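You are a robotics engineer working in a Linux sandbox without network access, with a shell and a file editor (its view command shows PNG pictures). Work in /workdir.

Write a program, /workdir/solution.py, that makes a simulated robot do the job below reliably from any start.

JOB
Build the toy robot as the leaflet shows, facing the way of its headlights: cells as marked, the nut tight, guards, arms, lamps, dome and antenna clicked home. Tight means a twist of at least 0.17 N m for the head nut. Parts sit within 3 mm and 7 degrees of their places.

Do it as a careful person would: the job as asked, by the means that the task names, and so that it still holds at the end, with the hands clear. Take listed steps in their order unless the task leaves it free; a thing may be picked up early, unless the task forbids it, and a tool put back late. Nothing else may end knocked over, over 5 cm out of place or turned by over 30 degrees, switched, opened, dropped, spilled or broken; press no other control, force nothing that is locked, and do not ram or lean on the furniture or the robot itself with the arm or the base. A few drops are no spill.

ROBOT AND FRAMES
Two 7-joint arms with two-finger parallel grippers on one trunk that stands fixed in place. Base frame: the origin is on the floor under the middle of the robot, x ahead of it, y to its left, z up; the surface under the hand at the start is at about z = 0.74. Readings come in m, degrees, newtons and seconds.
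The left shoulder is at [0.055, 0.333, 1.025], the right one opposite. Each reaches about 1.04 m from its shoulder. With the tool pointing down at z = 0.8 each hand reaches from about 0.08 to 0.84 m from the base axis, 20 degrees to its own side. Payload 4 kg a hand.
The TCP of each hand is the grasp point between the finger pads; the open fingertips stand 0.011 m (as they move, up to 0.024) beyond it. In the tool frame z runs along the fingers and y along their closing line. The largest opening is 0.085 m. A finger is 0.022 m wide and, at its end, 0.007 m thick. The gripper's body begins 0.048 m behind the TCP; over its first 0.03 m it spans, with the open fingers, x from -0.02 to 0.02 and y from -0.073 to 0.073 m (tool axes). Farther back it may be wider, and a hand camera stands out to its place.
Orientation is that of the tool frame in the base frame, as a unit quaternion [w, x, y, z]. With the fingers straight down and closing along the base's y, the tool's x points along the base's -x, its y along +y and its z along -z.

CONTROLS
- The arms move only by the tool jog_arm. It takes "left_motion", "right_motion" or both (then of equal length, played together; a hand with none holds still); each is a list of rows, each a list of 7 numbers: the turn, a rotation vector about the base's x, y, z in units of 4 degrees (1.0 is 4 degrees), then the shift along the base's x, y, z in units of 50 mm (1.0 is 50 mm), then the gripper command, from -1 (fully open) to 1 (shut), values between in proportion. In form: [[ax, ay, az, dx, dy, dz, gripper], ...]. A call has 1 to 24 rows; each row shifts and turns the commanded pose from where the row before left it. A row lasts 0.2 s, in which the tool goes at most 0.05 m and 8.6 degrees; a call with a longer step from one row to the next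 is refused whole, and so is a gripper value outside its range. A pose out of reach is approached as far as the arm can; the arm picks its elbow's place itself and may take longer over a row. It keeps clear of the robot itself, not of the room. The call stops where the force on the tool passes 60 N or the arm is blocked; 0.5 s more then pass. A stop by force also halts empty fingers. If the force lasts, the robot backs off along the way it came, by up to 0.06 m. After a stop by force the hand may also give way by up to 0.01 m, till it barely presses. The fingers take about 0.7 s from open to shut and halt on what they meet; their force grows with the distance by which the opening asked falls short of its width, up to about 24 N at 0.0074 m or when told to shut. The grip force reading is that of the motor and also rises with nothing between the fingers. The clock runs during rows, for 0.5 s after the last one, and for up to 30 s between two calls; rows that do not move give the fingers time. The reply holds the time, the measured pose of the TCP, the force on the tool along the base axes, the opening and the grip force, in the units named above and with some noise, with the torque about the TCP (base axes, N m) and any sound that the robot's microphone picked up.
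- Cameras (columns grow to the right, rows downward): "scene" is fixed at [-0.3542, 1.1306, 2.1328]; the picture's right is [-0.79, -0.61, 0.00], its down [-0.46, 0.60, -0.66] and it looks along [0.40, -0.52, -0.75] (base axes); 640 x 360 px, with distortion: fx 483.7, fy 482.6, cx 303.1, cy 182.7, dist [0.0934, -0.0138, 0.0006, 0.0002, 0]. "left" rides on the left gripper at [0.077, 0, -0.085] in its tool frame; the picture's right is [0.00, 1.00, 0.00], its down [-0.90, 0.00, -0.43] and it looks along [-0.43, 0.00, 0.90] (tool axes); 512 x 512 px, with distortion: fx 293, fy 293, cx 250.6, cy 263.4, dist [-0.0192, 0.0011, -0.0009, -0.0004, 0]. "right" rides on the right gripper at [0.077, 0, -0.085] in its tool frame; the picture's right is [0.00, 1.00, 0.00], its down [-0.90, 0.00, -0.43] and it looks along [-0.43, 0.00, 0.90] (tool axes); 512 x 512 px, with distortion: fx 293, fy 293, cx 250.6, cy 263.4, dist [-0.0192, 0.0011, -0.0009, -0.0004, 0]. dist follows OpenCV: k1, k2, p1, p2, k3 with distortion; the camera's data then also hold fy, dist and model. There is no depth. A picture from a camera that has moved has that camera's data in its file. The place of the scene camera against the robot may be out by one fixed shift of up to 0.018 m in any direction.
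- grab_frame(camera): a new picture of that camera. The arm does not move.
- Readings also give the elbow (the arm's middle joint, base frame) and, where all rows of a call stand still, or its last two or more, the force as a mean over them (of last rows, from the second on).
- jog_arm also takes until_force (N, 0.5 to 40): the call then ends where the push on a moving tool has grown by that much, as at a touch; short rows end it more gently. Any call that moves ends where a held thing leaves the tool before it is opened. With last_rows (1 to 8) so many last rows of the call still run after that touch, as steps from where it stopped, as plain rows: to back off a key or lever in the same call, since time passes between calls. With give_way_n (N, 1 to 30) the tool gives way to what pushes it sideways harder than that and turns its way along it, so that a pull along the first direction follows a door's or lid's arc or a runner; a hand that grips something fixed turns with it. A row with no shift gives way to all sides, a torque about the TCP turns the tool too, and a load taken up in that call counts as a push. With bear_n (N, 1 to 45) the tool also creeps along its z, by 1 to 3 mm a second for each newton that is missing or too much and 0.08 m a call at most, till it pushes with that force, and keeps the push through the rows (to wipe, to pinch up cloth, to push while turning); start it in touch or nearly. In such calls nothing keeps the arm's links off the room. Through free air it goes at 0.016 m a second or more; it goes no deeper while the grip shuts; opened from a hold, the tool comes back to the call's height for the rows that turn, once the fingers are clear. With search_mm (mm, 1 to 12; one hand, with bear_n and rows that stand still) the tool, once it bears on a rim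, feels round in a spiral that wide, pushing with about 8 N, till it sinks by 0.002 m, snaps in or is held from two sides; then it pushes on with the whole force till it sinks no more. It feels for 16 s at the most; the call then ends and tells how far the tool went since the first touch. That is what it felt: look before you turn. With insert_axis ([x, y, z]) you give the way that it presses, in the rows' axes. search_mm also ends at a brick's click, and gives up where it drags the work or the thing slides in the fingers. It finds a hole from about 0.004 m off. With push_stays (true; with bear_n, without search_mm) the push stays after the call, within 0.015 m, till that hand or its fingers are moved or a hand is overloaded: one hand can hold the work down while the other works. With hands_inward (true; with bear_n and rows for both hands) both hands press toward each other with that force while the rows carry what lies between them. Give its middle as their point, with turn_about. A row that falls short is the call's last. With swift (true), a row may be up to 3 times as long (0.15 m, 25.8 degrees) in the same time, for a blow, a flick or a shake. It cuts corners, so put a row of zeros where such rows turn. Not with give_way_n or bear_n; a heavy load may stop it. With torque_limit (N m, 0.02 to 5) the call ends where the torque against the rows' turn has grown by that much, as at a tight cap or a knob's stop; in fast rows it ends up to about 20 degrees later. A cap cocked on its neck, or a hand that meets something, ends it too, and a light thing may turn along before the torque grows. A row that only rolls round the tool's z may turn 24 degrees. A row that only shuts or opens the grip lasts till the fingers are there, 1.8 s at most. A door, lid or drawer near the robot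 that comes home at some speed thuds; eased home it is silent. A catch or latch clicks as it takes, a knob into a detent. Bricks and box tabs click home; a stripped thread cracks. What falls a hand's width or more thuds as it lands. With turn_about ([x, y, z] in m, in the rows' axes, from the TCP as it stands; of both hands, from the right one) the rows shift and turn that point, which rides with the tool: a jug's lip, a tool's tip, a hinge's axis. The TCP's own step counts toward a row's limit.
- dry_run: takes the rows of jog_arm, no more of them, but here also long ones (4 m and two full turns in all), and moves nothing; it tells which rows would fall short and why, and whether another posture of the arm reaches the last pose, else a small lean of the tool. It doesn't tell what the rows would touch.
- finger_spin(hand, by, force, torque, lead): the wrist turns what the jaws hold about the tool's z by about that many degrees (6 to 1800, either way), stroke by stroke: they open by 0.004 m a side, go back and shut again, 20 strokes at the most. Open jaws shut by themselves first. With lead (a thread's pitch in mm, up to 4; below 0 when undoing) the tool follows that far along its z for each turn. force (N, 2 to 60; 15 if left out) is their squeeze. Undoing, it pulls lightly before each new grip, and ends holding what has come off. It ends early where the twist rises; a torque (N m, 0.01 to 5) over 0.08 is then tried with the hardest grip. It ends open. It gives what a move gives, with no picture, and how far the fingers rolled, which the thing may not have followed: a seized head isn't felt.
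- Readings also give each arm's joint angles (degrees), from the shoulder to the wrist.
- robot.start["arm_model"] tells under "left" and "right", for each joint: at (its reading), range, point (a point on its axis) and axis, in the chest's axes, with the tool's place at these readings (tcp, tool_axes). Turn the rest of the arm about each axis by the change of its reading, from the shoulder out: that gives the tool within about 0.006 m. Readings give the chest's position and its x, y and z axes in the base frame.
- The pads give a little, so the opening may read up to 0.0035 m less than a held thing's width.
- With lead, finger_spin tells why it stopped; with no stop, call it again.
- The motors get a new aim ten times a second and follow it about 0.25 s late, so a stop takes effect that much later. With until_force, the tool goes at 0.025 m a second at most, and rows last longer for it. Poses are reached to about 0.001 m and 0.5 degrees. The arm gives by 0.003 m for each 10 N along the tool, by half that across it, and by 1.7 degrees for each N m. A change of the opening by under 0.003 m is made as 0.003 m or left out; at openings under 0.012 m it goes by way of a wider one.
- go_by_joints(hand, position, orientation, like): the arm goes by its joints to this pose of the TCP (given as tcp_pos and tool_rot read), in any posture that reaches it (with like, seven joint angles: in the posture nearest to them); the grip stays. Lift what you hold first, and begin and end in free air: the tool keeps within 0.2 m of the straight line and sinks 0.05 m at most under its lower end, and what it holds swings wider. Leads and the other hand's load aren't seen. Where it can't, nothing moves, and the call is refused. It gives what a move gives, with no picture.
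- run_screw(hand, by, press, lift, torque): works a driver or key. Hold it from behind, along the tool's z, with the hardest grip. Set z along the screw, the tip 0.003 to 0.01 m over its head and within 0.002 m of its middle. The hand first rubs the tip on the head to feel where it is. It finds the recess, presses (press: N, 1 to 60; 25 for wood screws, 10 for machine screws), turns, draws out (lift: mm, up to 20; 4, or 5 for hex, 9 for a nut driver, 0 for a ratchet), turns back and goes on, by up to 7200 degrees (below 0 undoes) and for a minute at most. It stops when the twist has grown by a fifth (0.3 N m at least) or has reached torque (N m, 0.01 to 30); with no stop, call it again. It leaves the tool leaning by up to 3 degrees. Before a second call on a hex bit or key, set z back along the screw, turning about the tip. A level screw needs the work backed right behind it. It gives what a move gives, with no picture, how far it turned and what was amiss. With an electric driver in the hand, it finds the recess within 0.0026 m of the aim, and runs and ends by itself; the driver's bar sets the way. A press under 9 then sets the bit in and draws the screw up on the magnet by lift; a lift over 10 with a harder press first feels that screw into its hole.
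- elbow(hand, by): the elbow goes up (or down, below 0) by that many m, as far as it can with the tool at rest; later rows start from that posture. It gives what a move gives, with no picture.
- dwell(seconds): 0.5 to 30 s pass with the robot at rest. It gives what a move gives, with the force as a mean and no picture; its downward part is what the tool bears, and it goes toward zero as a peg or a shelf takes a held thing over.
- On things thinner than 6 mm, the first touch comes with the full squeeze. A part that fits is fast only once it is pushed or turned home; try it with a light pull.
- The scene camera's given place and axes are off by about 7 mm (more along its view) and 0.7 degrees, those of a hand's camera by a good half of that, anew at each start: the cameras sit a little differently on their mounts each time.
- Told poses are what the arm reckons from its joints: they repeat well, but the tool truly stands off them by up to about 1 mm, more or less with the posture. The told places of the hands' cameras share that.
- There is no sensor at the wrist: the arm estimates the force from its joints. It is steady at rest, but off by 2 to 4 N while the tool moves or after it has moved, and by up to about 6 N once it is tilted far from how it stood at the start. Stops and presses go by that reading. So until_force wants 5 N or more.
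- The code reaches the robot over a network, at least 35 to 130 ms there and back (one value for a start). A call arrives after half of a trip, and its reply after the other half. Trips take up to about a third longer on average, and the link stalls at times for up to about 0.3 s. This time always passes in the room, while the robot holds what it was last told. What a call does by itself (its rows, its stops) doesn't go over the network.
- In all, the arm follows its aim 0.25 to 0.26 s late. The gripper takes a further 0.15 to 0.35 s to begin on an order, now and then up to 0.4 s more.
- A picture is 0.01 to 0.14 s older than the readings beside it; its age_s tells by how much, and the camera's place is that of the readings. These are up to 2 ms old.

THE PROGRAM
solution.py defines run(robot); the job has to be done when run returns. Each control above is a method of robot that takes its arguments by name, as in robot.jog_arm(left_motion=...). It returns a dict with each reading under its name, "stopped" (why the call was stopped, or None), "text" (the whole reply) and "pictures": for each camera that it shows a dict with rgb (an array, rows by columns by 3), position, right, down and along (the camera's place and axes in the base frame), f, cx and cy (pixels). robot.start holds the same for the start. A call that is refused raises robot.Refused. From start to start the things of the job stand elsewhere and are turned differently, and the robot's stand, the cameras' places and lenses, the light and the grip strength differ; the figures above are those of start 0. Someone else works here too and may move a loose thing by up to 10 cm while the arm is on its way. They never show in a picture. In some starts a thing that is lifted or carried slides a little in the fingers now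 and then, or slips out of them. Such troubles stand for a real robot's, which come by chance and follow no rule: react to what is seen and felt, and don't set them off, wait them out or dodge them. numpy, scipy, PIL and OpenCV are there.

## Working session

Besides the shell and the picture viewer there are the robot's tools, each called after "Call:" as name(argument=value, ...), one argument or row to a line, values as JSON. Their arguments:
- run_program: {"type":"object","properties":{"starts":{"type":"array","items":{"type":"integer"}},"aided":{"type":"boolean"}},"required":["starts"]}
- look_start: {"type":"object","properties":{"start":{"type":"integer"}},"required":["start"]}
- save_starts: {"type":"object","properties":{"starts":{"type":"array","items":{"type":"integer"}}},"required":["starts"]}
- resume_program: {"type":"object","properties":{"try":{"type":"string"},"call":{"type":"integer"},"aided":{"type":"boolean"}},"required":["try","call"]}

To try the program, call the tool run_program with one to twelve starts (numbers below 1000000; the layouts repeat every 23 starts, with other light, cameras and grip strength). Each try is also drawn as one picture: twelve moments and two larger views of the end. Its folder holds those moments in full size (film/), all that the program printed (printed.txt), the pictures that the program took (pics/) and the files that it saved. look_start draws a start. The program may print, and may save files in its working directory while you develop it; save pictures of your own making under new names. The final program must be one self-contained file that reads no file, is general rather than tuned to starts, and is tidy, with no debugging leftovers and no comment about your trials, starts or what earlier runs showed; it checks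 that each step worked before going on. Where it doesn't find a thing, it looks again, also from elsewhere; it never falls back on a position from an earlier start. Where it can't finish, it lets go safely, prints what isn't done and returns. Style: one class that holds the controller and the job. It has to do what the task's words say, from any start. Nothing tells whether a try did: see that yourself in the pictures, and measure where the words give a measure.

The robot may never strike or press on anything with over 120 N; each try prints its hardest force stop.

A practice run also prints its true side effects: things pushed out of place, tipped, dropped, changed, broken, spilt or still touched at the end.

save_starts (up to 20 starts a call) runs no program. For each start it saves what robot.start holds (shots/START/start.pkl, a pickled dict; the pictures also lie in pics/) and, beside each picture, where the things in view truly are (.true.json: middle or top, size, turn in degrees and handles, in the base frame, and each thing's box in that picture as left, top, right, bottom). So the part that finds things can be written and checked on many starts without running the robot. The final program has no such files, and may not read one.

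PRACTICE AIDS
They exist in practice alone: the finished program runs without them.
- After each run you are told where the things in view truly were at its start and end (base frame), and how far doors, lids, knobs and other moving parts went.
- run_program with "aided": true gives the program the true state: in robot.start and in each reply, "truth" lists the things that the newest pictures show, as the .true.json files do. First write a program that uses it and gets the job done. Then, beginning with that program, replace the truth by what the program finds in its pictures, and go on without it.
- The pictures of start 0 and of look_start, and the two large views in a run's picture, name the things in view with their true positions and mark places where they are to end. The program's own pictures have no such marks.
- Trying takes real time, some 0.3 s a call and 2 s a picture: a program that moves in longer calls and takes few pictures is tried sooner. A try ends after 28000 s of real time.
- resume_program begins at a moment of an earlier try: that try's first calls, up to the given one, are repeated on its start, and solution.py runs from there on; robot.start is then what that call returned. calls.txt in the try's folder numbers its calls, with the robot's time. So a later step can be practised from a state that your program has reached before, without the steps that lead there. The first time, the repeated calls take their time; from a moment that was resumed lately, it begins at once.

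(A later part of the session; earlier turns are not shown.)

```bash
cd /workdir; cat src/i_room.py
```

```text
# ---------------------------------------------------------------- room for the arms

HOVER = 0.018
RELIEF_STEP, RELIEF_LOW, RELIEF_SIZE = 1.5 * MM, np.array([-0.05, -0.8]), (760, 1150)
MARGINS = ((1.5, 0.8), (4.5, 1.8), (9.0, 2.5), (18.0, 6.0))
FINGER_FINES, BODY_FINES = (np.inf, 0.7, 0.2, 0.0), (np.inf, np.inf, 0.8, 0.3)
PARKS = {"left": pose((0.40, 0.57, 1.09), downward(-150)), "right": pose((0.44, -0.30, 1.09), downward(180))}
VIAS = np.array([pose((x, y, z), downward(180)) for x in (0.3, 0.42, 0.56) for y in np.arange(-0.25, 0.56, 0.16) for z in (0.96, 1.1)])


def relief_cells(points):
    cells = ((points[..., :2] - RELIEF_LOW.astype(np.float32)) / RELIEF_STEP + 0.5).astype(np.int32)
    return np.ravel_multi_index((cells[..., 0], cells[..., 1]), RELIEF_SIZE, mode="clip")


def room_round(mat, bodies, joints, floor, barred):
    """The height of all that stands about, once for each margin (sideways, upwards) of the hand and once for the
    arm's links; the places of the two arms; the floor under which a hand doesn't travel; and the spots to which
    a hand has found no way."""
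    heights = np.full(RELIEF_SIZE, TABLE_TOP, np.float32)
    pixels = lambda corners: np.int32((moved(mat, np.c_[corners, np.zeros(4)])[:, 1::-1] - RELIEF_LOW[::-1]) / RELIEF_STEP + 0.5)
    wall = oblong(1.5, 0.5) - (0, 0.5 - BENCH[0, 1])
    cv2.fillConvexPoly(heights, pixels(oblong(*MAT_HALF) * MM), MAT_TOP)
    cv2.fillConvexPoly(heights, pixels(wall), 2.0)
    points = np.concatenate([moved(T, shape.cloud) for shape, T in bodies])
    np.maximum.at(heights.reshape(-1), relief_cells(points), points[:, 2].astype(np.float32))
    disc = lambda radius: cv2.getStructuringElement(cv2.MORPH_ELLIPSE, (2 * round(radius * MM / RELIEF_STEP) + 1,) * 2)
    links = cv2.fillConvexPoly(cv2.dilate(heights, np.ones_like(disc(55))) + 0.055, pixels(wall + (0, 0.11)), 2.0)
    return Record(layers=[cv2.dilate(heights, disc(sideways)) + upwards * MM for sideways, upwards in MARGINS], links=links,
                  floor=floor, barred=barred, arms={hand: skeleton(hand, joints[hand])[0] for hand in HANDS})


def strain(room, hand, joints):
    """How awkward postures are; infinite where the arm may not go."""
    points = skeleton(hand, np.nan_to_num(joints))
    spare = np.minimum(joints - JOINT_LOW, JOINT_HIGH - joints) - (0, 0, 0, 3, 0, 4, 0)
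    allowed = (spare.min(1) > 2) & (points[:, 4, 1] < 0.62) & (points[:, 4, 2] > 1.12) & (points[:, 7, 0] > 0.17)
    allowed &= np.all(points[:, 2:7, 2] > room.links.take(relief_cells(points[:, 2:7])), axis=1)
    allowed &= cdist(points.reshape(-1, 3), room.arms[OTHER[hand]]).reshape(len(points), -1).min(1) > 0.16
    cramped = np.sum(np.maximum(1 - spare / (30, 30, 30, 20, 30, 18, 40), 0) ** 2, axis=1)
    return np.where(allowed, cramped + 3 * np.maximum(1 - np.abs(joints[:, 5]) / 30, 0) ** 2, np.inf)


def reach_cost(room, hand, tools):
    return strain(room, hand, postures(hand, tools))


def hand_boxes(narrow, wide):
    """Boxes (x, y, z ranges in mm, the side of +y) that hold the fingers, and the rest, between two openings."""
    near, far, tip = narrow / MM / 2, wide / MM / 2, finger_tip(narrow) / MM
    fingers = [((-11, 11), (near, far + 6.7), (tip - 37.5, tip)), ((-9, 9), (far + 6, far + 13), (tip - 38, tip - 6))]
    body = [((-19, 19), (near, far + 18), (tip - 60, tip - 38)), ((-14, 14), (far + 18, far + 31), (-60, tip - 44)),
            ((-20, 20), (0, 40), (-98, -48)), ((-14, 14), (40, max(62, far + 31)), (-95, -57)),
            ((-37, 37), (0, 30), (-180, -95)), ((-55, -37), (0, 15), (-120, -79)), ((37, 97), (0, 15), (-115, -80)),
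            ((0, 80), (0, 47), (-158, -135)), ((-44, 44), (0, 44), (-350, -180))]
    return np.array(fingers), np.array(body)


def box_points(boxes, spacings):
    """Points all over the boxes and their mirror images."""
    points = []
    for box, spacing in zip(boxes, spacings):
        grid = np.stack(np.meshgrid(*[np.linspace(*ends, int(np.ptp(ends) / spacing) + 2) for ends in box]), -1).reshape(-1, 3)
        points.append(grid[np.any((grid[..., None] == box) & (box != 0), axis=(1, 2))])
    points = np.concatenate(points)
    return np.float32(np.r_[points, points * (1, -1, 1)] * MM)


@functools.cache
def hand_probes(narrow, wide):
    """Point sets of the hand with their fines; the first sets are few, to refuse most poses quickly."""
    fingers, body = hand_boxes(narrow, wide)
    fingers, body = box_points(fingers, (6, 8)), box_points(body, (13, 14, 14, 14, 16, 14, 14, 18, 32))
    return [(fingers[::7], FINGER_FINES[:1]), (body[::11], BODY_FINES[:2]), (fingers, FINGER_FINES), (body, BODY_FINES)]


def hand_points(*widths):
    """Points of the hand for the openings that span the given ones."""
    return np.concatenate([points for points, _ in hand_probes(round(min(widths), 3), round(max(widths), 3))[2:]])


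def crowding(room, probes, tools):
    """The fines for tool poses that come near to something; infinite where they touch it."""
    cost = np.zeros(len(tools))
    for points, fines in probes:
        alive = np.flatnonzero(np.isfinite(cost))
        for chunk in np.array_split(alive, 1 + len(alive) * len(points) // 200000):
            world = moved(np.float32(tools[chunk]), points)
            cells = relief_cells(world)
            for heights, fine in zip(room.layers, fines):
                cost[chunk] += np.where(np.any(world[..., 2] < heights.take(cells), axis=1), fine, 0)
    return cost


def unobstructed(room, points, tools):
    """Whether points that ride with the tool keep a wide margin at each of its poses, and stay over the floor."""
    world = moved(np.float32(tools), np.float32(points))
    return np.all(world[..., 2] > np.maximum(room.layers[-1].take(relief_cells(world)), room.floor) + 6 * MM, axis=1)


def exits(room, hand, tool, points, widest):
    """Poses in the open that lie in a straight line from a tool pose, with their costs; the cheapest first."""
    directions = [UP, -tool[:3, 2]] + [slope(yaw, descent) for yaw in range(0, 360, 45) for descent in (-55, -15)]
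    lengths = np.arange(25) * 0.01
    options = []
    for k, direction in enumerate(directions):
        line = np.array([shift(length * direction) @ tool for length in lengths])
        cost = np.cumsum(crowding(room, [(points, (4, 0.4, 0.05))], line) + 0.03) + 0.2 * (k > 0)
        reach = reach_cost(room, hand, line)
        cost += np.where(lengths > 0, reach, min(reach[0], 2)) + np.cumsum(np.isinf(reach)) * 0.3
        free = np.flatnonzero(unobstructed(room, widest, line) & np.isfinite(cost) & (lengths >= 0.04 * (k > 0)))
        options += [(cost[i], line[i]) for i in free[:1 if k else None:5]]
    return sorted(options, key=lambda option: option[0])[:8]


def route(room, hand, joints, start, goal, loads):
    """Legs of tool poses: out into the open, across, and in to the goal; None if there is no way. The loads are
    the points that ride with the tool on these three stretches."""
    outs, backs = exits(room, hand, start, *loads[:2]), exits(room, hand, goal, loads[2], loads[1])
    if not outs or not backs:
        return None
    vias = postures(hand, VIAS)
    vias[:, 6] = (joints[6] + postures(hand, goal)[0, 6]) / 2
    vias = vias[np.isfinite(strain(room, hand, vias))]
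    nodes = np.nan_to_num(np.r_[[follow(hand, joints, between(start, tool, 0.03))[-1] for _, tool in outs],
                                postures(hand, [tool for _, tool in backs]), vias[unobstructed(room, loads[1], forward(hand, vias)[0])]])
    places = forward(hand, nodes)[0][:, :3, 3]
    weights = cdist(places, places) + cdist(nodes, nodes, "chebyshev") / 300 + 0.2
    tolls = np.add.outer([cost for cost, _ in outs], [cost for cost, _ in backs])

    @functools.cache
    def leg(first, last):
        tools = sweep(hand, nodes[first], nodes[last])
        if unobstructed(room, loads[1][::2], tools).all():
            track = follow(hand, nodes[first], tools)
            if np.isfinite(strain(room, hand, track)[min(4, len(track) - 1):]).all() and np.abs(track[-1] - nodes[last]).max() < 100:
                return list(tools)
        weights[first, last] = np.inf
        return None

    for _ in range(400):
        lengths, before = dijkstra(weights, indices=range(len(outs)), return_predecessors=True)
        totals = lengths[:, len(outs):len(outs) + len(backs)] + tolls
        if np.isinf(totals.min()):
            break
        out, back = np.unravel_index(np.argmin(totals), totals.shape)
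        chain = [len(outs) + back]
        while chain[0] != out:
            chain.insert(0, before[out, chain[0]])
        legs = [leg(first, last) for first, last in zip(chain, chain[1:])]
        if all(legs):
            return [between(start, outs[out][1], 0.014), *legs, between(backs[back][1], goal, 0.012)]
    return None


def viewpoints(room, hand, point, distance, directions):
    """Tool poses that show a point from a distance, and what they cost; best when seen along one of the directions."""
    tools = downward(*np.reshape(np.meshgrid(np.arange(0, 360, 15), (0, 12, 24, 36)), (2, -1)))
    sights = (tools @ turn(1, 8) @ MOUNT)[:, :3, 2]
    tools[:, :3, 3] = point - distance * sights - tools[:, :3, :3] @ MOUNT[:3, 3]
    astray = angle(sights[:, None], np.reshape(directions, (-1, 3))).min(1)
    return tools, np.where(unobstructed(room, hand_points(0.085), tools), reach_cost(room, hand, tools) + (astray / 20) ** 2, np.inf)


# ---------------------------------------------------------------- ways to hold a part

def pinch(axis, width, spans, cost=0.0, middle=0.0):
    """Pads that close along an axis on a patch, given by its ranges (mm) along the two other axes."""
    ranges = [*spans[:axis], (middle, middle), *spans[axis:]]
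    patch = np.stack(np.meshgrid(*[np.linspace(*ends, int(np.ptp(ends) / 2) + 1) for ends in ranges]), -1).reshape(-1, 3)
    frame = shift(patch.mean(0) * MM) @ (turn(2, 90), np.eye(4), turn(0, 90))[axis]
    return Record(frame=frame, width=width * MM, patch=moved(inverse(frame), patch * MM), cost=cost)


def rolled(grip, degrees, width, cost):
    """A pinch turned about the part's x axis."""
    return Record(frame=grip.frame @ turn(0, degrees), width=width * MM, patch=grip.patch, cost=cost)


ROUGH = 1.5  # the cost of a pinch that is only good for moving a part on the mat
BELLOWS, FLANKS = pinch(1, 16.9, ((13, 52), (10.6, 10.6))), pinch(1, 23, ((-26, 26), (0, 13)))
LAMP = [pinch(1, 14.4, ((0, 0), (0, 12))), pinch(2, 19.3, ((-4, 4), (-4, 4)), ROUGH, 9.65)]
PINCHES = {
    "guard": [FLANKS, pinch(2, 13, ((-24, 24), (-11, 11)), ROUGH, 6.5)] + [rolled(FLANKS, a, 25.9, ROUGH) for a in (-20, 20)],
    "cell": [pinch(2, 50, ((-9, 9), (-9, 9))), pinch(1, 25.6, ((0, 0), (-23, 23)), ROUGH)],
    "cover": [pinch(0, 66, ((-38, 38), (0, 21))), pinch(2, 34, ((-14, 14), (-14, 14)), ROUGH, 17)],
    "waist ring": [pinch(1, 45.5, ((0, 0), (0, 18))), pinch(2, 17.8, ((-16, 16), (-16, 16)), ROUGH, 8.9)],
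    "torso": [pinch(0, 46, ((-34, 34), (51, 68))), pinch(2, 68, ((-22, 22), (-36, 36)), ROUGH, 34)],
    "backpack": [pinch(1, 36, ((-6, 6), (0, 50))), pinch(0, 29, ((-14, 14), (0, 50)), ROUGH, 4.5)],
    "panel": [pinch(1, 52, ((-2, 2), (38, 54))), pinch(1, 52, ((-2, 2), (4, 22)), ROUGH)],
    "neck ring": [pinch(1, 33.4, ((0, 0), (0, 12))), pinch(2, 12, ((-12, 12), (-12, 12)), ROUGH, 6)],
    "head": [pinch(0, 46, ((-22, 22), (0, 38))), pinch(2, 43.8, ((-12, 12), (-12, 12)), ROUGH, 21.9)],
    "nut": [pinch(1, 24.6, ((0, 0), (4, 17))), pinch(2, 17.3, ((-6, 6), (-6, 6)), ROUGH, 8.65)],
    "arm": [BELLOWS, pinch(1, 17.8, ((54, 73), (1, 10)), 0.8)] + [rolled(BELLOWS, a, 16.9, 1.2) for a in (-90, -68, -45, -22, 22, 45, 68)],
    "claw": [pinch(1, 18, ((-9, 6), (0, 12))), pinch(1, 32, ((22, 22), (0, 12)), ROUGH), pinch(2, 12, ((-9, 30), (-9, 9)), ROUGH, 6)],
    "antenna": [pinch(1, 13.5, ((0, 0), (12, 28))), pinch(1, 10, ((0, 0), (85, 89)), 0.8)],
    "dome": [pinch(1, 41.6, ((0, 0), (0, 21)))],
    "green lamp": LAMP, "red lamp": LAMP}


def openings(width):
    """A roomy and a tight opening of the fingers round a part."""
    return min(width + 11 * MM, 0.085), max(width + 5.5 * MM, 13 * MM)


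@functools.cache
def holds(name, index):
    """Tool poses in a part's frame for one of its pinches, and their costs."""
    grip, shape = PINCHES[name][index], SHAPES[name]
    tip = finger_tip(grip.width)
    fingers, body = hand_boxes(grip.width + 0.6 * MM, grip.width + 2 * MM)
    boxes = np.r_[fingers + [(-1.5, 1.5), (0, 0), (0, 1.5)], body[:7] + [(-4, 4), (-3, 4), (-4, 4)]] * MM
    cloud = shape.cloud[::1 + len(shape.cloud) // 1200]
    tools, costs = [], []
    pitches, flips = range(0, 360, 9), (0, 180)
    if KINDS[name].spins == ROUND:
        pitches, flips = ((0, 7.5), flips) if abs(grip.frame[2, 1]) > 0.5 else (pitches, (0,))
    for pitch, flip in itertools.product(pitches, flips):
        spun = turn(1, pitch) @ turn(2, flip)
        patch = moved(spun.T, grip.patch)[:, ::2]
        step = max(2 * MM, np.ptp(patch[:, 0]) / 14)
        across = step * np.arange(np.ceil((patch[:, 0].min() - 6 * MM) / step), (patch[:, 0].max() + 6 * MM) / step)
        deep = np.arange(patch[:, 1].min() + 3.2 * MM, min(patch[:, 1].max() + 5 * MM, patch[:, 1].min() + 45 * MM), 1.5 * MM)
        tips = np.stack(np.meshgrid(across, deep), -1).reshape(-1, 2)
        inside = np.abs(patch - tips[:, None] + (0, 18.75 * MM))
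        cover = np.clip(np.min((11 * MM, 18.75 * MM) - inside, axis=2) / (3.5 * MM), 0, 1)
        size = cover.sum(1) * (2 if np.ptp(grip.patch, axis=0)[::2].min() < 5 * MM else 0.3)
        tips, cover, size = tips[size > 3], cover[size > 3], size[size > 3]
        centre = cover @ patch / cover.sum(1, keepdims=True)
        lever = np.linalg.norm(centre - moved(inverse(grip.frame @ spun), shape.middle)[::2], axis=1)
        cost = grip.cost + 8 / size + lever / (40 * MM) + (np.abs(centre[:, 0] - tips[:, 0]) / (9 * MM)) ** 2
        if name == "arm":
            cost += 2 * (inverse(grip.frame @ spun)[0, 3] < tips[:, 0])  # the fingers would hide its socket
        local = moved(inverse(grip.frame @ spun), cloud)
        places = np.c_[tips[:, 0], np.zeros(len(tips)), tips[:, 1] - tip]
        for box in boxes:
            points = local[(np.abs(local[:, 1]) > box[1, 0]) & (np.abs(local[:, 1]) < box[1, 1])]
            x, z = (points[:, k] - places[:, k:k + 1] for k in (0, 2))
            cost[np.any((x > box[0, 0]) & (x < box[0, 1]) & (z > box[2, 0]) & (z < box[2, 1]), axis=1)] = np.inf
        tools += [grip.frame @ spun @ shift(place) for place in places[cost < 4.5]]
        costs += list(cost[cost < 4.5])
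    return np.reshape(tools, (-1, 4, 4)), np.array(costs)


def alike(kind, T):
    """The poses in which a part looks as it does at T; a round one has one with a level y axis."""
    spins = kind.spins
    start = np.degrees(np.arctan2(T[2, 1], T[2, 0])) if spins == ROUND and abs(T[2, 2]) < 0.998 else 0
    return T @ turn(2, start + np.arange(spins) * 360 / spins)


def nearest_alike(kind, T, reference):
    """Of the poses in which a part looks as it does at T, the one nearest to a reference."""
    roll, pitch = heading(inverse(T) @ reference), 360 / kind.spins
    return T @ turn(2, roll if kind.spins == ROUND else pitch * round(roll / pitch))


def backed_off(tool, distance):
    """The tool moved along the direction nearest to up in which open fingers slide off what they held."""
    along = UP - 0.15 * tool[:3, 2] * (abs(tool[2, 1]) > 0.7)
    return shift(distance * unit(along - tool[:3, 1] * (along @ tool[:3, 1]))) @ tool


def lean_cost(up_in_tool):
    lean = np.degrees(np.arccos(np.clip(-up_in_tool, -1, 1)))
    return np.where(lean < 93, 0.35 * np.minimum(lean / 30, (lean / 30) ** 2), np.inf)


def station_costs(room, tools, width, opening, rise):
    """For each hand, the cost of standing at each tool pose and of coming down to it from a height."""
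    flat = tools.reshape(-1, 4, 4)
    cost = lean_cost(flat[:, 2, 2])
    alive = np.flatnonzero(np.isfinite(cost))
    cost[alive] += crowding(room, hand_probes(width, opening), flat[alive])
    alive = np.flatnonzero(np.isfinite(cost))
    costs = np.full((len(HANDS), len(flat)), np.inf)
    for k, hand in enumerate(HANDS if len(alive) else ()):
        costs[k, alive] = cost[alive] + sum(reach_cost(room, hand, shift(up * UP) @ flat[alive]) for up in (0, rise))
    for hand, spot in room.barred:
        costs[HANDS.index(hand)] += 2 * (np.linalg.norm(flat[:, :2, 3] - spot, axis=1) < 0.08)
    return costs.reshape((len(HANDS),) + tools.shape[:-2])


def best_move(part, room, T, goals, fines, rise, exact=None, hands=HANDS):
    """The cheapest way to take a part at T and leave it at one of the goals, which have fines. Holds like those
    that have failed on it cost more. An exact move needs a sure pinch, and one along its axis for the nut; an
    inexact one leaves the sure pinch free."""
    def costs_at(tools, width, rise):
        costs = station_costs(room, tools, width, openings(width)[1], rise)
        costs[[hand not in hands for hand in HANDS]] = np.inf
        for hand, failed in part.shunned:
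            costs[HANDS.index(hand)] += np.exp(-np.sum((tools[..., :3, :3] - failed[:3, :3]) ** 2, axis=(2, 3)) / 0.3)
        return costs

    kind, starts, best = part.kind, alike(part.kind, T), Record(cost=np.inf)
    for index, grip in enumerate(PINCHES[kind.name]):
        if exact == (grip.cost == ROUGH):
            continue
        tools, costs = holds(kind.name, index)
        bound = costs + sum(lean_cost((tools[:, :3, 2] @ places[:, 2, :3].T).min(1)) for places in (starts, goals))
        if exact and kind.name == "nut":
            bound[(tools[:, 2, 2] > -0.999) | (np.abs(tools[:, 0, 3]) > 0.1 * MM)] = np.inf
        for batch in np.array_split(np.argsort(bound), 1 + len(bound) * len(goals) // 1500):
            batch = batch[bound[batch] < min(best.cost - 0.25, 99)]
            put = costs_at(goals @ tools[batch, None], grip.width, rise) + fines - fines.min()
            batch, put = batch[np.isfinite(put).any((0, 2))], put[:, np.isfinite(put).any((0, 2))]
            get = costs_at(starts @ tools[batch, None], grip.width, 0.06)
            total = costs[batch] + get.min(2) + put.min(2)
            if total.min(initial=np.inf) < best.cost:
                k, g = np.unravel_index(np.argmin(total), total.shape)
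                best = Record(cost=total[k, g], hand=HANDS[k], width=grip.width, hold=tools[batch[g]],
                              start=starts[np.argmin(get[k, g])], goal=np.argmin(put[k, g]))
    best.cost += fines.min()
    if np.isfinite(best.cost):
        best.goal, (roomy, tight) = goals[best.goal], openings(best.width)
        crowds = [crowding(room, hand_probes(best.width, w), (best.start @ best.hold)[None])[0] for w in (roomy, tight)]
        best.opening = roomy if crowds[0] <= crowds[1] + 0.3 else tight
    return best


def meetings(taker):
    """The poses in which the panel is held out to a hand, which can't take it from the top while it lies flat."""
    return shift(0.5, 0.03, 1.02) @ turn(1, -25) @ turn(2, 90 * SIDE[taker]) @ turn(1, 45) @ turn(2, np.array([0, 180]))


def free_spot(room):
    """A roomy place on the mat that both hands reach well."""
    on_mat = cv2.distanceTransform(np.uint8(np.abs(room.layers[0] - MAT_TOP) < 3 * MM), cv2.DIST_L2, 3)[::4, ::4] * RELIEF_STEP
    space = cv2.distanceTransform(np.uint8(room.layers[0] < MAT_TOP + 3 * MM), cv2.DIST_L2, 3)[::4, ::4] * RELIEF_STEP
    xy = RELIEF_LOW + RELIEF_STEP * np.moveaxis(np.indices(RELIEF_SIZE)[:, ::4, ::4], 0, -1)
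    merit = 3 * np.minimum(on_mat, 0.05) + np.minimum(space, 0.11) - 0.15 * np.linalg.norm(xy - (0.42, 0.05), axis=-1)
    return np.r_[xy[np.unravel_index(np.argmax(merit), merit.shape)], MAT_TOP]


def rights_itself(shape, rest, axis, degrees):
    """Whether a part that is tipped from a rest about one of its axes falls back into it."""
    R = (rest @ turn(axis, np.array([degrees, degrees + 6 * np.sign(degrees)])))[:, 2, :3]
    return np.diff(np.max(R @ (shape.middle - shape.corners).T, axis=1))[0] > 0


def landings(kind, sides, spot, price):
    """Sets of poses in which a part may be let go to rest on one of the sides at a spot, and their fines, which
    include the price of that rest; level ones come first, then tipped ones."""
    for side in sides:
        if kind.name in HOMES and np.ptp(kind.shape.corners @ side[2, :3]) > 0.02:
            continue
        count = 1 if kind.spins == ROUND and abs(side[2, 2]) > 0.5 else 6
        rests = [standing(kind.shape, turn(2, 360 * k / count) @ side, spot) for k in range(count)]
        rests = [(rest, fine) for rest, fine in zip(rests, map(price, rests)) if np.isfinite(fine)]
        for degrees in (0, 18, 30) if rests else ():
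            tips = [turn(axis, a) for axis in (0, 1) for a in (-degrees, degrees) if rights_itself(kind.shape, side, axis, a)]
            options = [(shift(drop * UP) @ standing(kind.shape, variant @ tip, spot), fine + drop / (6 * MM))
                       for rest, fine in rests for variant in (alike(kind, rest)[::2] if kind.spins == ROUND else [rest])
                       for tip in (tips if degrees else [np.eye(4)]) for drop in (0, 3 * MM, 7 * MM)]
            if options:
                yield tuple(map(np.array, zip(*options)))


def side_of(T):
    """The side on which a part at T lies."""
    return min(SIDES, key=lambda side: angle(side[2, :3], T[2, :3]))


def best_stopover(part, room, spot, upright, direct, onward):
    """The cheapest way to set a part down on its upright side at a spot, from where the onward cost is less than the
    direct one; if it can't be stood so, it is brought a step nearer to that."""
    kind, side = part.kind, side_of(part.T)
    choices = [landings(kind, [upright], spot, lambda rest: cost if (cost := onward(rest)) < direct - 1.5 else np.inf)]
    if side is not upright and np.isinf(direct):
        sides = SIDES[1:2] if kind.spins == ROUND else SIDES[1:5] if side is SIDES[5] else [side] + SIDES[1:5]
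        choices.append(landings(kind, sides, spot, lambda rest: min(onward(rest), 8)))
    for goals, fines in itertools.chain(*choices):
        move = best_move(part, room, part.T, goals, fines, 0.06)
        if np.isfinite(move.cost):
            return move
    return Record(cost=np.inf)


def best_press(room, top):
    """The hand and the tool pose in which the shut fingers press best on the origin of a level frame, with their
    tip or with one of its long edges."""
    leans, slides = np.reshape(np.meshgrid((0, -15, 15, -28, 28, -36, 36, -45, 45), (0, -4, 4, -8, 8, -11, 11)), (2, -1))
    contacts = [turn(0, lean) @ shift(slide * MM, -6 * MM * np.sign(lean), -finger_tip(0)) for lean, slide in zip(leans, slides)]
    tools = top @ downward(np.arange(0, 360, 15))[:, None] @ contacts
    costs = station_costs(room, shift(5 * MM * UP) @ tools, 0.0, 0.0, 0.04) + np.abs(leans) / 40 + (slides / 10) ** 2
    k, *best = np.unravel_index(np.argmin(costs), costs.shape)
    return Record(cost=costs.min(), hand=HANDS[k], tool=tools[tuple(best)])


# ---------------------------------------------------------------- the leaflet's steps

def fitting(label, name, parent, place, depth, proud=2.5, click=0, slide=0, drop=0, gate=(0, 0), tip=0):
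    """A part's seat on its parent, how deep it goes in and how proud of the seat it may stop (mm); at what height to
    press for its click, or if it sticks as it slides; how far it may fall into the seat; from where it must come."""
    return Record(label=label, kind=KINDS[name], parent=parent, seat=shift(np.multiply(place, MM)) @ turn(1, tip),
                  depth=depth * MM, proud=proud * MM, click=click > 0, top=(click + slide) * MM,
                  drops=np.unique(np.linspace(0, drop, 4)) * MM, gate=np.r_[gate, 0] * MM, swings=name == "arm")


STEPS = [
    fitting("left guard", "guard", "base", (0, 57, 40), 8, 4, click=13),
    fitting("right guard", "guard", "base", (0, -57, 40), 8, 4, click=13),
    fitting("right cell", "cell", "base", (0, -23, 41), 12, drop=6, tip=90),
    fitting("left cell", "cell", "base", (0, 23, 41), 12, drop=6, tip=-90),
    fitting("cover", "cover", "base", (0, 0, 40), 178),
    fitting("waist ring", "waist ring", "base", (0, 0, 74), 144),
    fitting("torso", "torso", "base", (0, 0, 92), 126, drop=9),
    fitting("backpack", "backpack", "torso", (-42.5, 0, 12.5), 38, slide=50, gate=(-5, 0)),
    fitting("panel", "panel", "torso", (25.5, 0, 12), 38, slide=54.3, drop=24, gate=(5, 0)),
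    fitting("neck ring", "neck ring", "base", (0, 0, 160), 58),
    fitting("head", "head", "base", (0, 0, 172), 46),
    fitting("nut", "nut", "head", (0, 0, 38), 8, 9),
    fitting("left arm", "arm", "torso", (0, 52, 44), 14, 8, click=22, gate=(0, 10)),
    fitting("right arm", "arm", "torso", (0, -52, 44), 14, 8, click=22, gate=(0, -10)),
    fitting("left claw", "claw", "left arm", (64.2, 0, 10), 13),
    fitting("right claw", "claw", "right arm", (64.2, 0, 10), 13),
    fitting("green lamp", "green lamp", "head", (0, 37, 23.2), 8, 4.5, click=19.3),
    fitting("red lamp", "red lamp", "head", (0, -37, 23.2), 8, 4.5, click=19.3),
    fitting("dome", "dome", "head", (0, 0, 38), 18, 5, click=34),
    fitting("antenna", "antenna", "backpack", (0, 0, 37), 11.5, 5, click=93)]


def seats(step, parent):
    """The poses in which a part may be let go at its step, and their fines."""
    return (np.concatenate([shift(drop * UP) @ alike(step.kind, parent @ step.seat) for drop in step.drops]),
            np.repeat(step.drops, step.kind.spins) / (12 * MM))
```

```bash
cd /workdir; sed -n 1,340p src/j_job.py
```

```text
# ---------------------------------------------------------------- the controller and the job

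SURVEY = [("left", (0.45, 0.52), 100), ("right", (0.45, -0.26), -90), ("right", (0.45, -0.02), -90), ("left", (0.45, 0.27), 90)]
SECOND_SURVEY = [("left", (0.36, 0.38), 180), ("left", (0.62, 0.38), -60), ("right", (0.36, -0.12), 180), ("right", (0.62, -0.14), 60)]
PECKS = np.array([(0, 0, 0), (0, 0, 0), (1, 0, 1), (-1, 0, -1), (0, 1, -1), (0, -1, 1), (1, 1, 0), (-1, -1, 0), (1, -1, 0),
                  (-1, 1, 0)]) * (0.9 * MM, 0.9 * MM, 0.015)
PUSHES = (24, 32, 40)
NUT_PITCH, NUT_TORQUE = 1.0, 0.25
TRIES = 12


@functools.lru_cache(8)
def finger_mesh(tenths):
    return mesh(finger_pieces(tenths * 0.1 * MM), 20)


class ToyBuilder:
    """Finds the parts with the hand cameras and fits them in the leaflet's order, checking each one.

    A setback raises RuntimeError; the step is then taken up again from what is seen."""

    def __init__(self, robot):
        self.robot, self.state, self.setbacks = robot, robot.start, (RuntimeError, ValueError, robot.Refused)
        self.orders = dict.fromkeys(HANDS, -1.0)
        self.mounts = dict.fromkeys(HANDS, MOUNT)
        self.biases = {hand: np.zeros(3) for hand in HANDS}
        self.misreadings = {hand: [] for hand in HANDS}
        self.whites = dict.fromkeys(HANDS, np.full(3, 128.0))
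        self.mat, self.leaflet, self.barred = shift(0.48, 0.06, MAT_TOP), [], []
        self.parts = [Record(kind=kind, T=None, last=None, home=None, plain=False, shunned=[], views=[], fast=False)
                      for kind in KINDS.values() for _ in range(kind.count)]
        self.toy, self.held, self.clicked = {"base": self.parts[0]}, None, False

    # ------------------------------------------------------------ moving

    def call(self, control, **arguments):
        """Works a control; tells whether it ran to its end."""
        self.state = getattr(self.robot, control)(**arguments)
        self.clicked |= any(sound in self.state["text"].partition("heard:")[2] for sound in ("snap", "click"))
        if self.held and self.width(self.held.hand) < 0.5 * self.held.width:
            part, self.held = self.held, None
            part.T, part.last = None, (self.tool(part.hand) @ inverse(part.hold))[:3, 3]
            raise RuntimeError("the %s slipped out of the fingers" % part.kind.name)
        stopped = self.state["stopped"]
        if stopped and self.held and control != "dwell":
            self.call("dwell", seconds=0.5)
        return not stopped

    def reading(self, hand):
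        w, *xyz = self.state[hand + "_tool_rot"]
        return pose(self.state[hand + "_tcp_pos"], Rotation.from_quat([*xyz, w]).as_matrix())

    def tool(self, hand):
        return shift(self.biases[hand] + np.mean(self.misreadings[hand], axis=0)) @ self.reading(hand)

    def joints(self, hand):
        return np.array(self.state[hand + "_joint angles"], float)

    def width(self, hand):
        return self.state[hand + "_grip_width"]

    def play(self, hand, steps, **options):
        """Plays steps (a shift and a rotation vector each) as rows; tells whether nothing stopped the hand."""
        rows = []
        for step in np.reshape(steps, (-1, 6)):
            count = 1 + int(max(np.linalg.norm(step[:3]) / 0.049, np.degrees(np.linalg.norm(step[3:])) / 8.5))
            rows += [[*np.degrees(step[3:]) / 4 / count, *step[:3] / 0.05 / count, self.orders[hand]]] * count
        return all(self.call("jog_arm", **{hand + "_motion": rows[k:k + 24]}, **options) for k in range(0, len(rows), 24))

    def jog(self, hand, poses):
        return self.play(hand, list(map(offset, poses, [self.tool(hand), *poses])))

    def glide(self, hand, goal, stride=0.01):
        return self.jog(hand, between(self.tool(hand), goal, stride))

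    def creep(self, hand, goal, stride=0.005, force=8):
        """A straight, slow move that ends at a touch."""
        count = 1 + int(max(np.divide(apart(goal, self.tool(hand)), (stride, 4))))
        return self.play(hand, [offset(goal, self.tool(hand)) / count] * count, until_force=force)

    def settle(self, hand, goal):
        """Takes out what the arm is still off its goal."""
        for _ in range(3):
            if np.any(np.greater(apart(goal, self.tool(hand)), (0.3 * MM, 0.3))):
                self.glide(hand, goal, 0.005)

    def push(self, hand, force, wobble=0.0):
        """Bears down on what is under the hand, circling a little if that brings no click."""
        self.play(hand, np.zeros((10, 6)), bear_n=force, insert_axis=[0, 0, -1])
        if wobble and not self.clicked:
            ring = np.r_[np.zeros((1, 2)), circle(wobble, 8), np.zeros((1, 2))]
            self.play(hand, np.c_[np.diff(ring, axis=0), np.zeros((9, 4))], bear_n=force, insert_axis=[0, 0, -1])

    def order(self, hand, opening):
        self.orders[hand] = float(np.clip(1 - 2 * opening / 0.085, -1, 1))

    def grip(self, hand, opening):
        self.order(hand, opening)
        self.play(hand, np.zeros(6))

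    def back_off(self, hand, distance):
        """Draws the open fingers off what is between them, as far as the arm reaches well."""
        ways = [backed_off(self.tool(hand), share * distance) for share in (1, 0.8, 0.6, 0.4)]
        self.glide(hand, ways[np.argmax(np.r_[postures(hand, ways[:-1])[:, 3] > 14, True])], 0.008)

    def raise_elbow(self, hand):
        if abs(swivel(hand, self.joints(hand))) > 12:
            self.call("elbow", hand=hand, by=0.3)

    def travel(self, hand, goal, opening=0.085):
        """Goes to a pose in free air, round what stands between; tells whether it got there. An empty hand takes on
        the opening on its way."""
        self.raise_elbow(hand)
        holding = self.held and self.held.hand == hand
        widths = self.width(hand), self.width(hand) if holding else opening
        loads = [hand_points(widths[0]), hand_points(*widths), hand_points(widths[1])]
        if holding:
            loads = [np.r_[points, moved(inverse(self.held.hold), self.held.kind.shape.cloud[::7])] for points in loads]
        legs = route(self.room(self.held, parked=False), hand, self.joints(hand), self.tool(hand), goal, loads)
        for k, leg in enumerate(legs or ()):
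            if k == 1 and not holding:
                self.order(hand, opening)
            if k > 1:
                self.raise_elbow(hand)
            if apart(leg[-1], self.tool(hand))[0] > 0.5 * MM or len(leg) > 1 or k == 1:
                if not self.jog(hand, leg) or apart(leg[-1], self.tool(hand))[0] > 0.02:
                    return False
        return bool(legs) and np.all(np.less(apart(goal, self.tool(hand)), (8 * MM, 5)))

    def park(self, hand):
        for _ in range(2):
            if apart(self.tool(hand), PARKS[hand])[0] > 0.01:
                self.travel(hand, PARKS[hand])

    def reach(self, hand, goal, opening=0.085):
        """Parks the other hand and takes this one to a pose from which it sets to work."""
        self.park(OTHER[hand])
        if not self.travel(hand, relaxed(hand, goal), opening):
            self.barred.append((hand, goal[:2, 3]))
            raise RuntimeError("the %s hand found no way" % hand)

    # ------------------------------------------------------------ seeing

    def bodies(self, *but):
        parts = [part for part in self.parts if part.T is not None and not any(part is other for other in but)]
        return self.leaflet + [(STANDS, self.mat)] + [(part.kind.shape, part.T) for part in parts]

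    def loose(self, kind):
        return [p for p in self.parts if p.kind is kind and not any(p is other for other in self.toy.values())]

    def room(self, *but, parked=True):
        joints = {hand: postures(hand, PARKS[hand]) if parked else self.joints(hand) for hand in HANDS}
        floor = MAT_TOP + (0.27 if self.toy["base"].T is None else 0.06)
        return room_round(self.mat, self.bodies(*but), joints, floor, self.barred)

    def view_of(self, hand, picture):
        matrix = np.array([[picture["f"], 0, picture["cx"]], [0, picture["fy"], picture["cy"]], [0, 0, 1]])
        warp = cv2.initUndistortRectifyMap(matrix, np.array(picture["dist"]), None, matrix, picture["rgb"].shape[1::-1], cv2.CV_32FC1)
        axes = Rotation.from_matrix(np.transpose([picture[k] for k in ("right", "down", "along")])).as_matrix()
        told = pose(picture["position"], axes) @ inverse(MOUNT)
        self.misreadings[hand].append(told[:3, 3] - self.reading(hand)[:3, 3])
        tool = shift(self.biases[hand]) @ told
        view = Record(image=cv2.remap(picture["rgb"], *warp, cv2.INTER_CUBIC, borderMode=cv2.BORDER_REPLICATE),
                      focal=matrix.diagonal()[:2], centre=matrix[:2, 2], hand=hand, told=told, tool=tool,
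                      camera=tool @ self.mounts[hand], fingers=finger_mesh(round(self.width(hand) / MM * 10)),
                      white=self.whites[hand], slack=0.4 * MM, play=np.zeros(7))
        view.tones = colour_index(view, view.image).astype(np.int32)
        return view

    def look(self, hand):
        self.call("dwell", seconds=0.5)
        return self.view_of(hand, self.robot.grab_frame(camera=hand)["pictures"][hand])

    def look_at(self, point, distance, directions, hands=HANDS):
        """A list with a view of the point, along one of the directions if possible; empty if no hand gets there."""
        room = self.room()
        options = [(cost + 0.5 * (apart(self.tool(OTHER[hand]), PARKS[OTHER[hand]])[0] > 0.01), hand, tool)
                   for hand in hands for tool, cost in zip(*viewpoints(room, hand, point, distance, directions))]
        for cost, hand, tool in sorted(options, key=lambda option: option[0])[:4]:
            if np.isfinite(cost):
                self.park(OTHER[hand])
                if self.travel(hand, tool):
                    return [self.look(hand)]
        return []

    def look_round(self, places):
        """Views of the bench from above."""
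        views = []
        for hand, (x, y), yaw in places:
            if abs(y - self.tool(OTHER[hand])[1, 3]) < 0.35:
                self.park(OTHER[hand])
            if self.travel(hand, pose((x, y, 1.06), downward(yaw))):
                views.append(self.look(hand))
        return views

    def whiten(self, views):
        for hand in HANDS:
            self.whites[hand] = whiteness([view for view in views if view.hand == hand])
        for view in views:
            view.white = self.whites[view.hand]
            view.tones = colour_index(view, view.image).astype(np.int32)

    def survey(self):
        """Calibrates the cameras and finds the mat, the leaflet and all the parts."""
        views = [self.view_of(hand, self.state["pictures"][hand]) for hand in HANDS] + self.look_round(SURVEY)
        self.whiten(views)
        self.mounts, self.biases = calibrate(views, [], (28, 20, 12, 6, 3))
        self.mat = find_mat(views).T
        self.leaflet = list(itertools.product((LEAFLET, LEAFLET_FOOT), [find_leaflet(views, self.mat).T]))
        base = self.toy["base"]
        if not self.find(base, views, SIDES[:1]) and not self.find(base, views + self.look_round(SECOND_SURVEY), SIDES[:1]):
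            raise RuntimeError("the base was not found")
        for hand, yaw, descent in (("left", 60, 72), ("left", 5, 55), ("right", -5, 55), ("right", -60, 72)):
            views += self.look_at(moved(base.T, (0, 0, 0.05)), 0.34, slope(yaw, descent), [hand])
        self.whiten(views)
        mark = Record(shape=base.kind.shape, T=levelled(base.T), prior=certainty((0.02, 0.02, 1e-4), (0.02, 0.02, 5)))
        self.mounts, self.biases = calibrate(views, [mark], (8, 6, 4, 3, 2, 1.5))
        base.T, base.views = mark.T, views
        self.mat = fit(MAT, self.mat, certainty((0.01, 0.01, 1e-4), (0.02, 0.02, 2)), views, self.bodies(), (3, 2)).T
        missing = [part for part in self.parts[1:] if not self.find(part, views, part.kind.common)]
        if missing:
            views = views + self.look_round(SECOND_SURVEY)
        for part in missing:
            self.find(part, views, part.kind.sides)
        base.plain = twin_proof(base.kind, base.T, views, self.bodies(base)) > 2
        self.study(base)

    def find(self, part, views, sides):
        """Searches views for a part; gives the merit of the find, or zero."""
        found = search(part.kind, views, self.bodies(part), self.mat, sides)
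        part.T, part.plain, part.views = found.T if found.merit > 0.55 else None, found.lead > 1, views
        return found.merit * (part.T is not None)

    def recover(self, part):
        """Looks for a lost part: round the place where it was last, all over the bench, then behind the toy."""
        near = lambda point, yaws: sum((self.look_at(np.r_[point[:2], MAT_TOP], 0.33, slope(yaw, 66)) for yaw in yaws), [])
        views, foot = [], self.toy["base"].T[:3, 3]
        spots = [home[:3, 3] for home in stand_of(part.kind, self.mat)] if part.last is None else [part.last]
        for more in (lambda: sum((near(spot, (-70, 70)) for spot in spots), []), lambda: self.look_round(SURVEY),
                     lambda: self.look_round(SECOND_SURVEY), lambda: near(foot + (0.09, 0, 0), (-110, 110))):
            views = views + more()
            if views and self.find(part, views, part.kind.sides) > 0.8:
                break
        if part.T is None:
            raise RuntimeError("the %s was not found" % part.kind.name)

    def inspect(self, part, view):
        """Refines a loose part's pose with a close view; earlier views count as long as that one bears them out."""
        kind, others = part.kind, self.bodies(part)
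        middle = moved(part.T, kind.shape.middle)
        views = [view] + sorted(part.views, key=lambda old: np.linalg.norm(old.camera[:3, 3] - middle))[:5]
        for old in views[1:]:
            old.slack = 1.5 * MM
        mark_free(views, others, self.mat)
        found = borne = identify(kind, middle, [view], others, self.mat, kind.sides, [part.T])
        if part.views:
            joint = identify(kind, middle, views, others, self.mat, kind.sides, [part.T, found.T])
            rival = judged(kind.shape, joint.T, joint.information, [view], others, (2, 1.5))
            found, borne, views = (joint, rival, views) if lead_of(found, [rival]) < 1.5 else (found, found, [view])
        if borne.merit < 0.5:
            part.T, part.last = None, middle
            raise RuntimeError("the %s is not where it was" % kind.name)
        part.plain = found.lead > 1 or part.plain and len(views) > 1 and difference(kind, found.T, part.T) < 30
        part.T, part.views = nearest_alike(kind, found.T, part.T), views

    def study(self, part):
        """Looks at a loose part from more sides until it is plain which way it lies."""
        shape = part.kind.shape
        axis = part.T[:3, 0 if abs(part.T[2, 2]) > 0.7 else 2]
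        for turns in (0, 90, 45) if part.kind.name in TWINS else (90, 0):
            if not part.plain:
                sights = [slope(bearing(axis) + turns + back, 50) for back in (0, 180)]
                for view in self.look_at(moved(part.T, shape.middle), 0.2 + shape.radius, sights):
                    self.inspect(part, view)

    def track(self, view, parent):
        """Brings the toy's pose, and that of one of its parts, into line with a view."""
        base, parts = self.toy["base"], list(self.toy.values())
        before, others, view.slack = base.T, self.bodies(*parts), 0.05 * MM
        whole = joined([(p.kind.shape, inverse(before) @ p.T) for p in parts])
        found = judged(whole, levelled(before), certainty((0.002, 0.002, 0.0007), (0.15, 0.15, 0.5)), [view], others, (6, 3, 2, 1.5))
        if found.merit < 0.7:
            loose = certainty((0.006, 0.006, 0.0007), (0.15, 0.15, 4))
            other = max((judged(whole, levelled(before), loose, [view], others, (10, 6, 3, 2, 1.5), nudged(before, np.r_[xy, 0, 0, 0, yaw]))
                         for xy in circle(4 * MM, 4) for yaw in (-0.04, 0.04)), key=lambda found: found.score)
            found = other if lead_of(other, [found]) > 2 else found
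        lost = found.merit < 0.35 and found.seen > 100
        if lost:
            self.glide(view.hand, shift(max(1.12 - view.tool[2, 3], 0) * UP) @ self.tool(view.hand))
            found = search(Record(**{**vars(base.kind), "shape": whole}), self.look_round(SURVEY), others, self.mat, SIDES[:1])
        if not lost or found.merit > 0.5:
            for part in parts:
                part.T = found.T @ inverse(before) @ part.T
        if lost:
            raise RuntimeError("the toy is not where it was")
        if parent is not base:
            found = fit(parent.kind.shape, parent.T, certainty(0.0005, (0.4, 0.4, 1.5)), [view], self.bodies(parent), (3, 2, 1.5))
            if found.match > 0.3:
                parent.T = found.T

    def regard_held(self, view, doubt=False):
        """Measures how the part sits in the fingers; in doubt, it may have swung."""
        part, view.slack = self.held, 0.05 * MM
        found = in_fingers(part.kind.shape, part.hold, part.width, view, self.bodies(part), doubt)
        part.T = found.T if found.merit > 0.4 else view.tool @ inverse(part.hold)
        part.hold = inverse(part.T) @ view.tool
        if found.merit <= 0.4 and found.seen > 60:
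            raise RuntimeError("the %s is not seen in the fingers" % part.kind.name)

    def measure(self, step, views):
        """Where the views show the part of a step, at or over its seat."""
        part = self.toy[step.label]
        seat = nearest_alike(step.kind, self.toy[step.parent].T @ step.seat, part.T)
        return on_seat(step.kind.shape, seat, step.depth, (3 + 1.5 * part.fast) * MM, views, self.bodies(part))

    def check(self, step, part, views):
        """Measures a part that was let go on the toy, with more looks if need be; tells whether it sits in its seat."""
        seat, found = self.toy[step.parent].T @ step.seat, Record(merit=0)
        for yaw in (None, 50, -50):
            if yaw is not None:
                middle = moved(seat, step.kind.shape.middle)
                inward = (self.toy["base"].T[:3, 3] - middle)[:2]
                views = views + self.look_at(middle, 0.23, slope(yaw + bearing(inward) * (np.linalg.norm(inward) > 0.01), 45))
            if views:
                self.track(views[-1], self.toy[step.parent])
                found = self.measure(step, views)
                if found.merit > 0.6 and found.evidence > 40 and (found.lead > 1 or step.click and found.home):
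                    break
        if found.merit < 0.4:
            del self.toy[step.label]
            part.T, part.last = None, seat[:3, 3]
            raise RuntimeError("the %s is not on the toy" % step.label)
        seat = nearest_alike(step.kind, self.toy[step.parent].T @ step.seat, part.T)
        part.T = fit(step.kind.shape, seat, certainty(0.0006, (0.5, 0.5, 2)), views, self.bodies(part), (3, 2, 1.5)).T if found.home else found.T
        return found.home and (found.lead > 1 or part.fast or not step.top)

    def review(self):
        """Looks the toy over; gives the steps whose outer parts are seen to be off their seats."""
```

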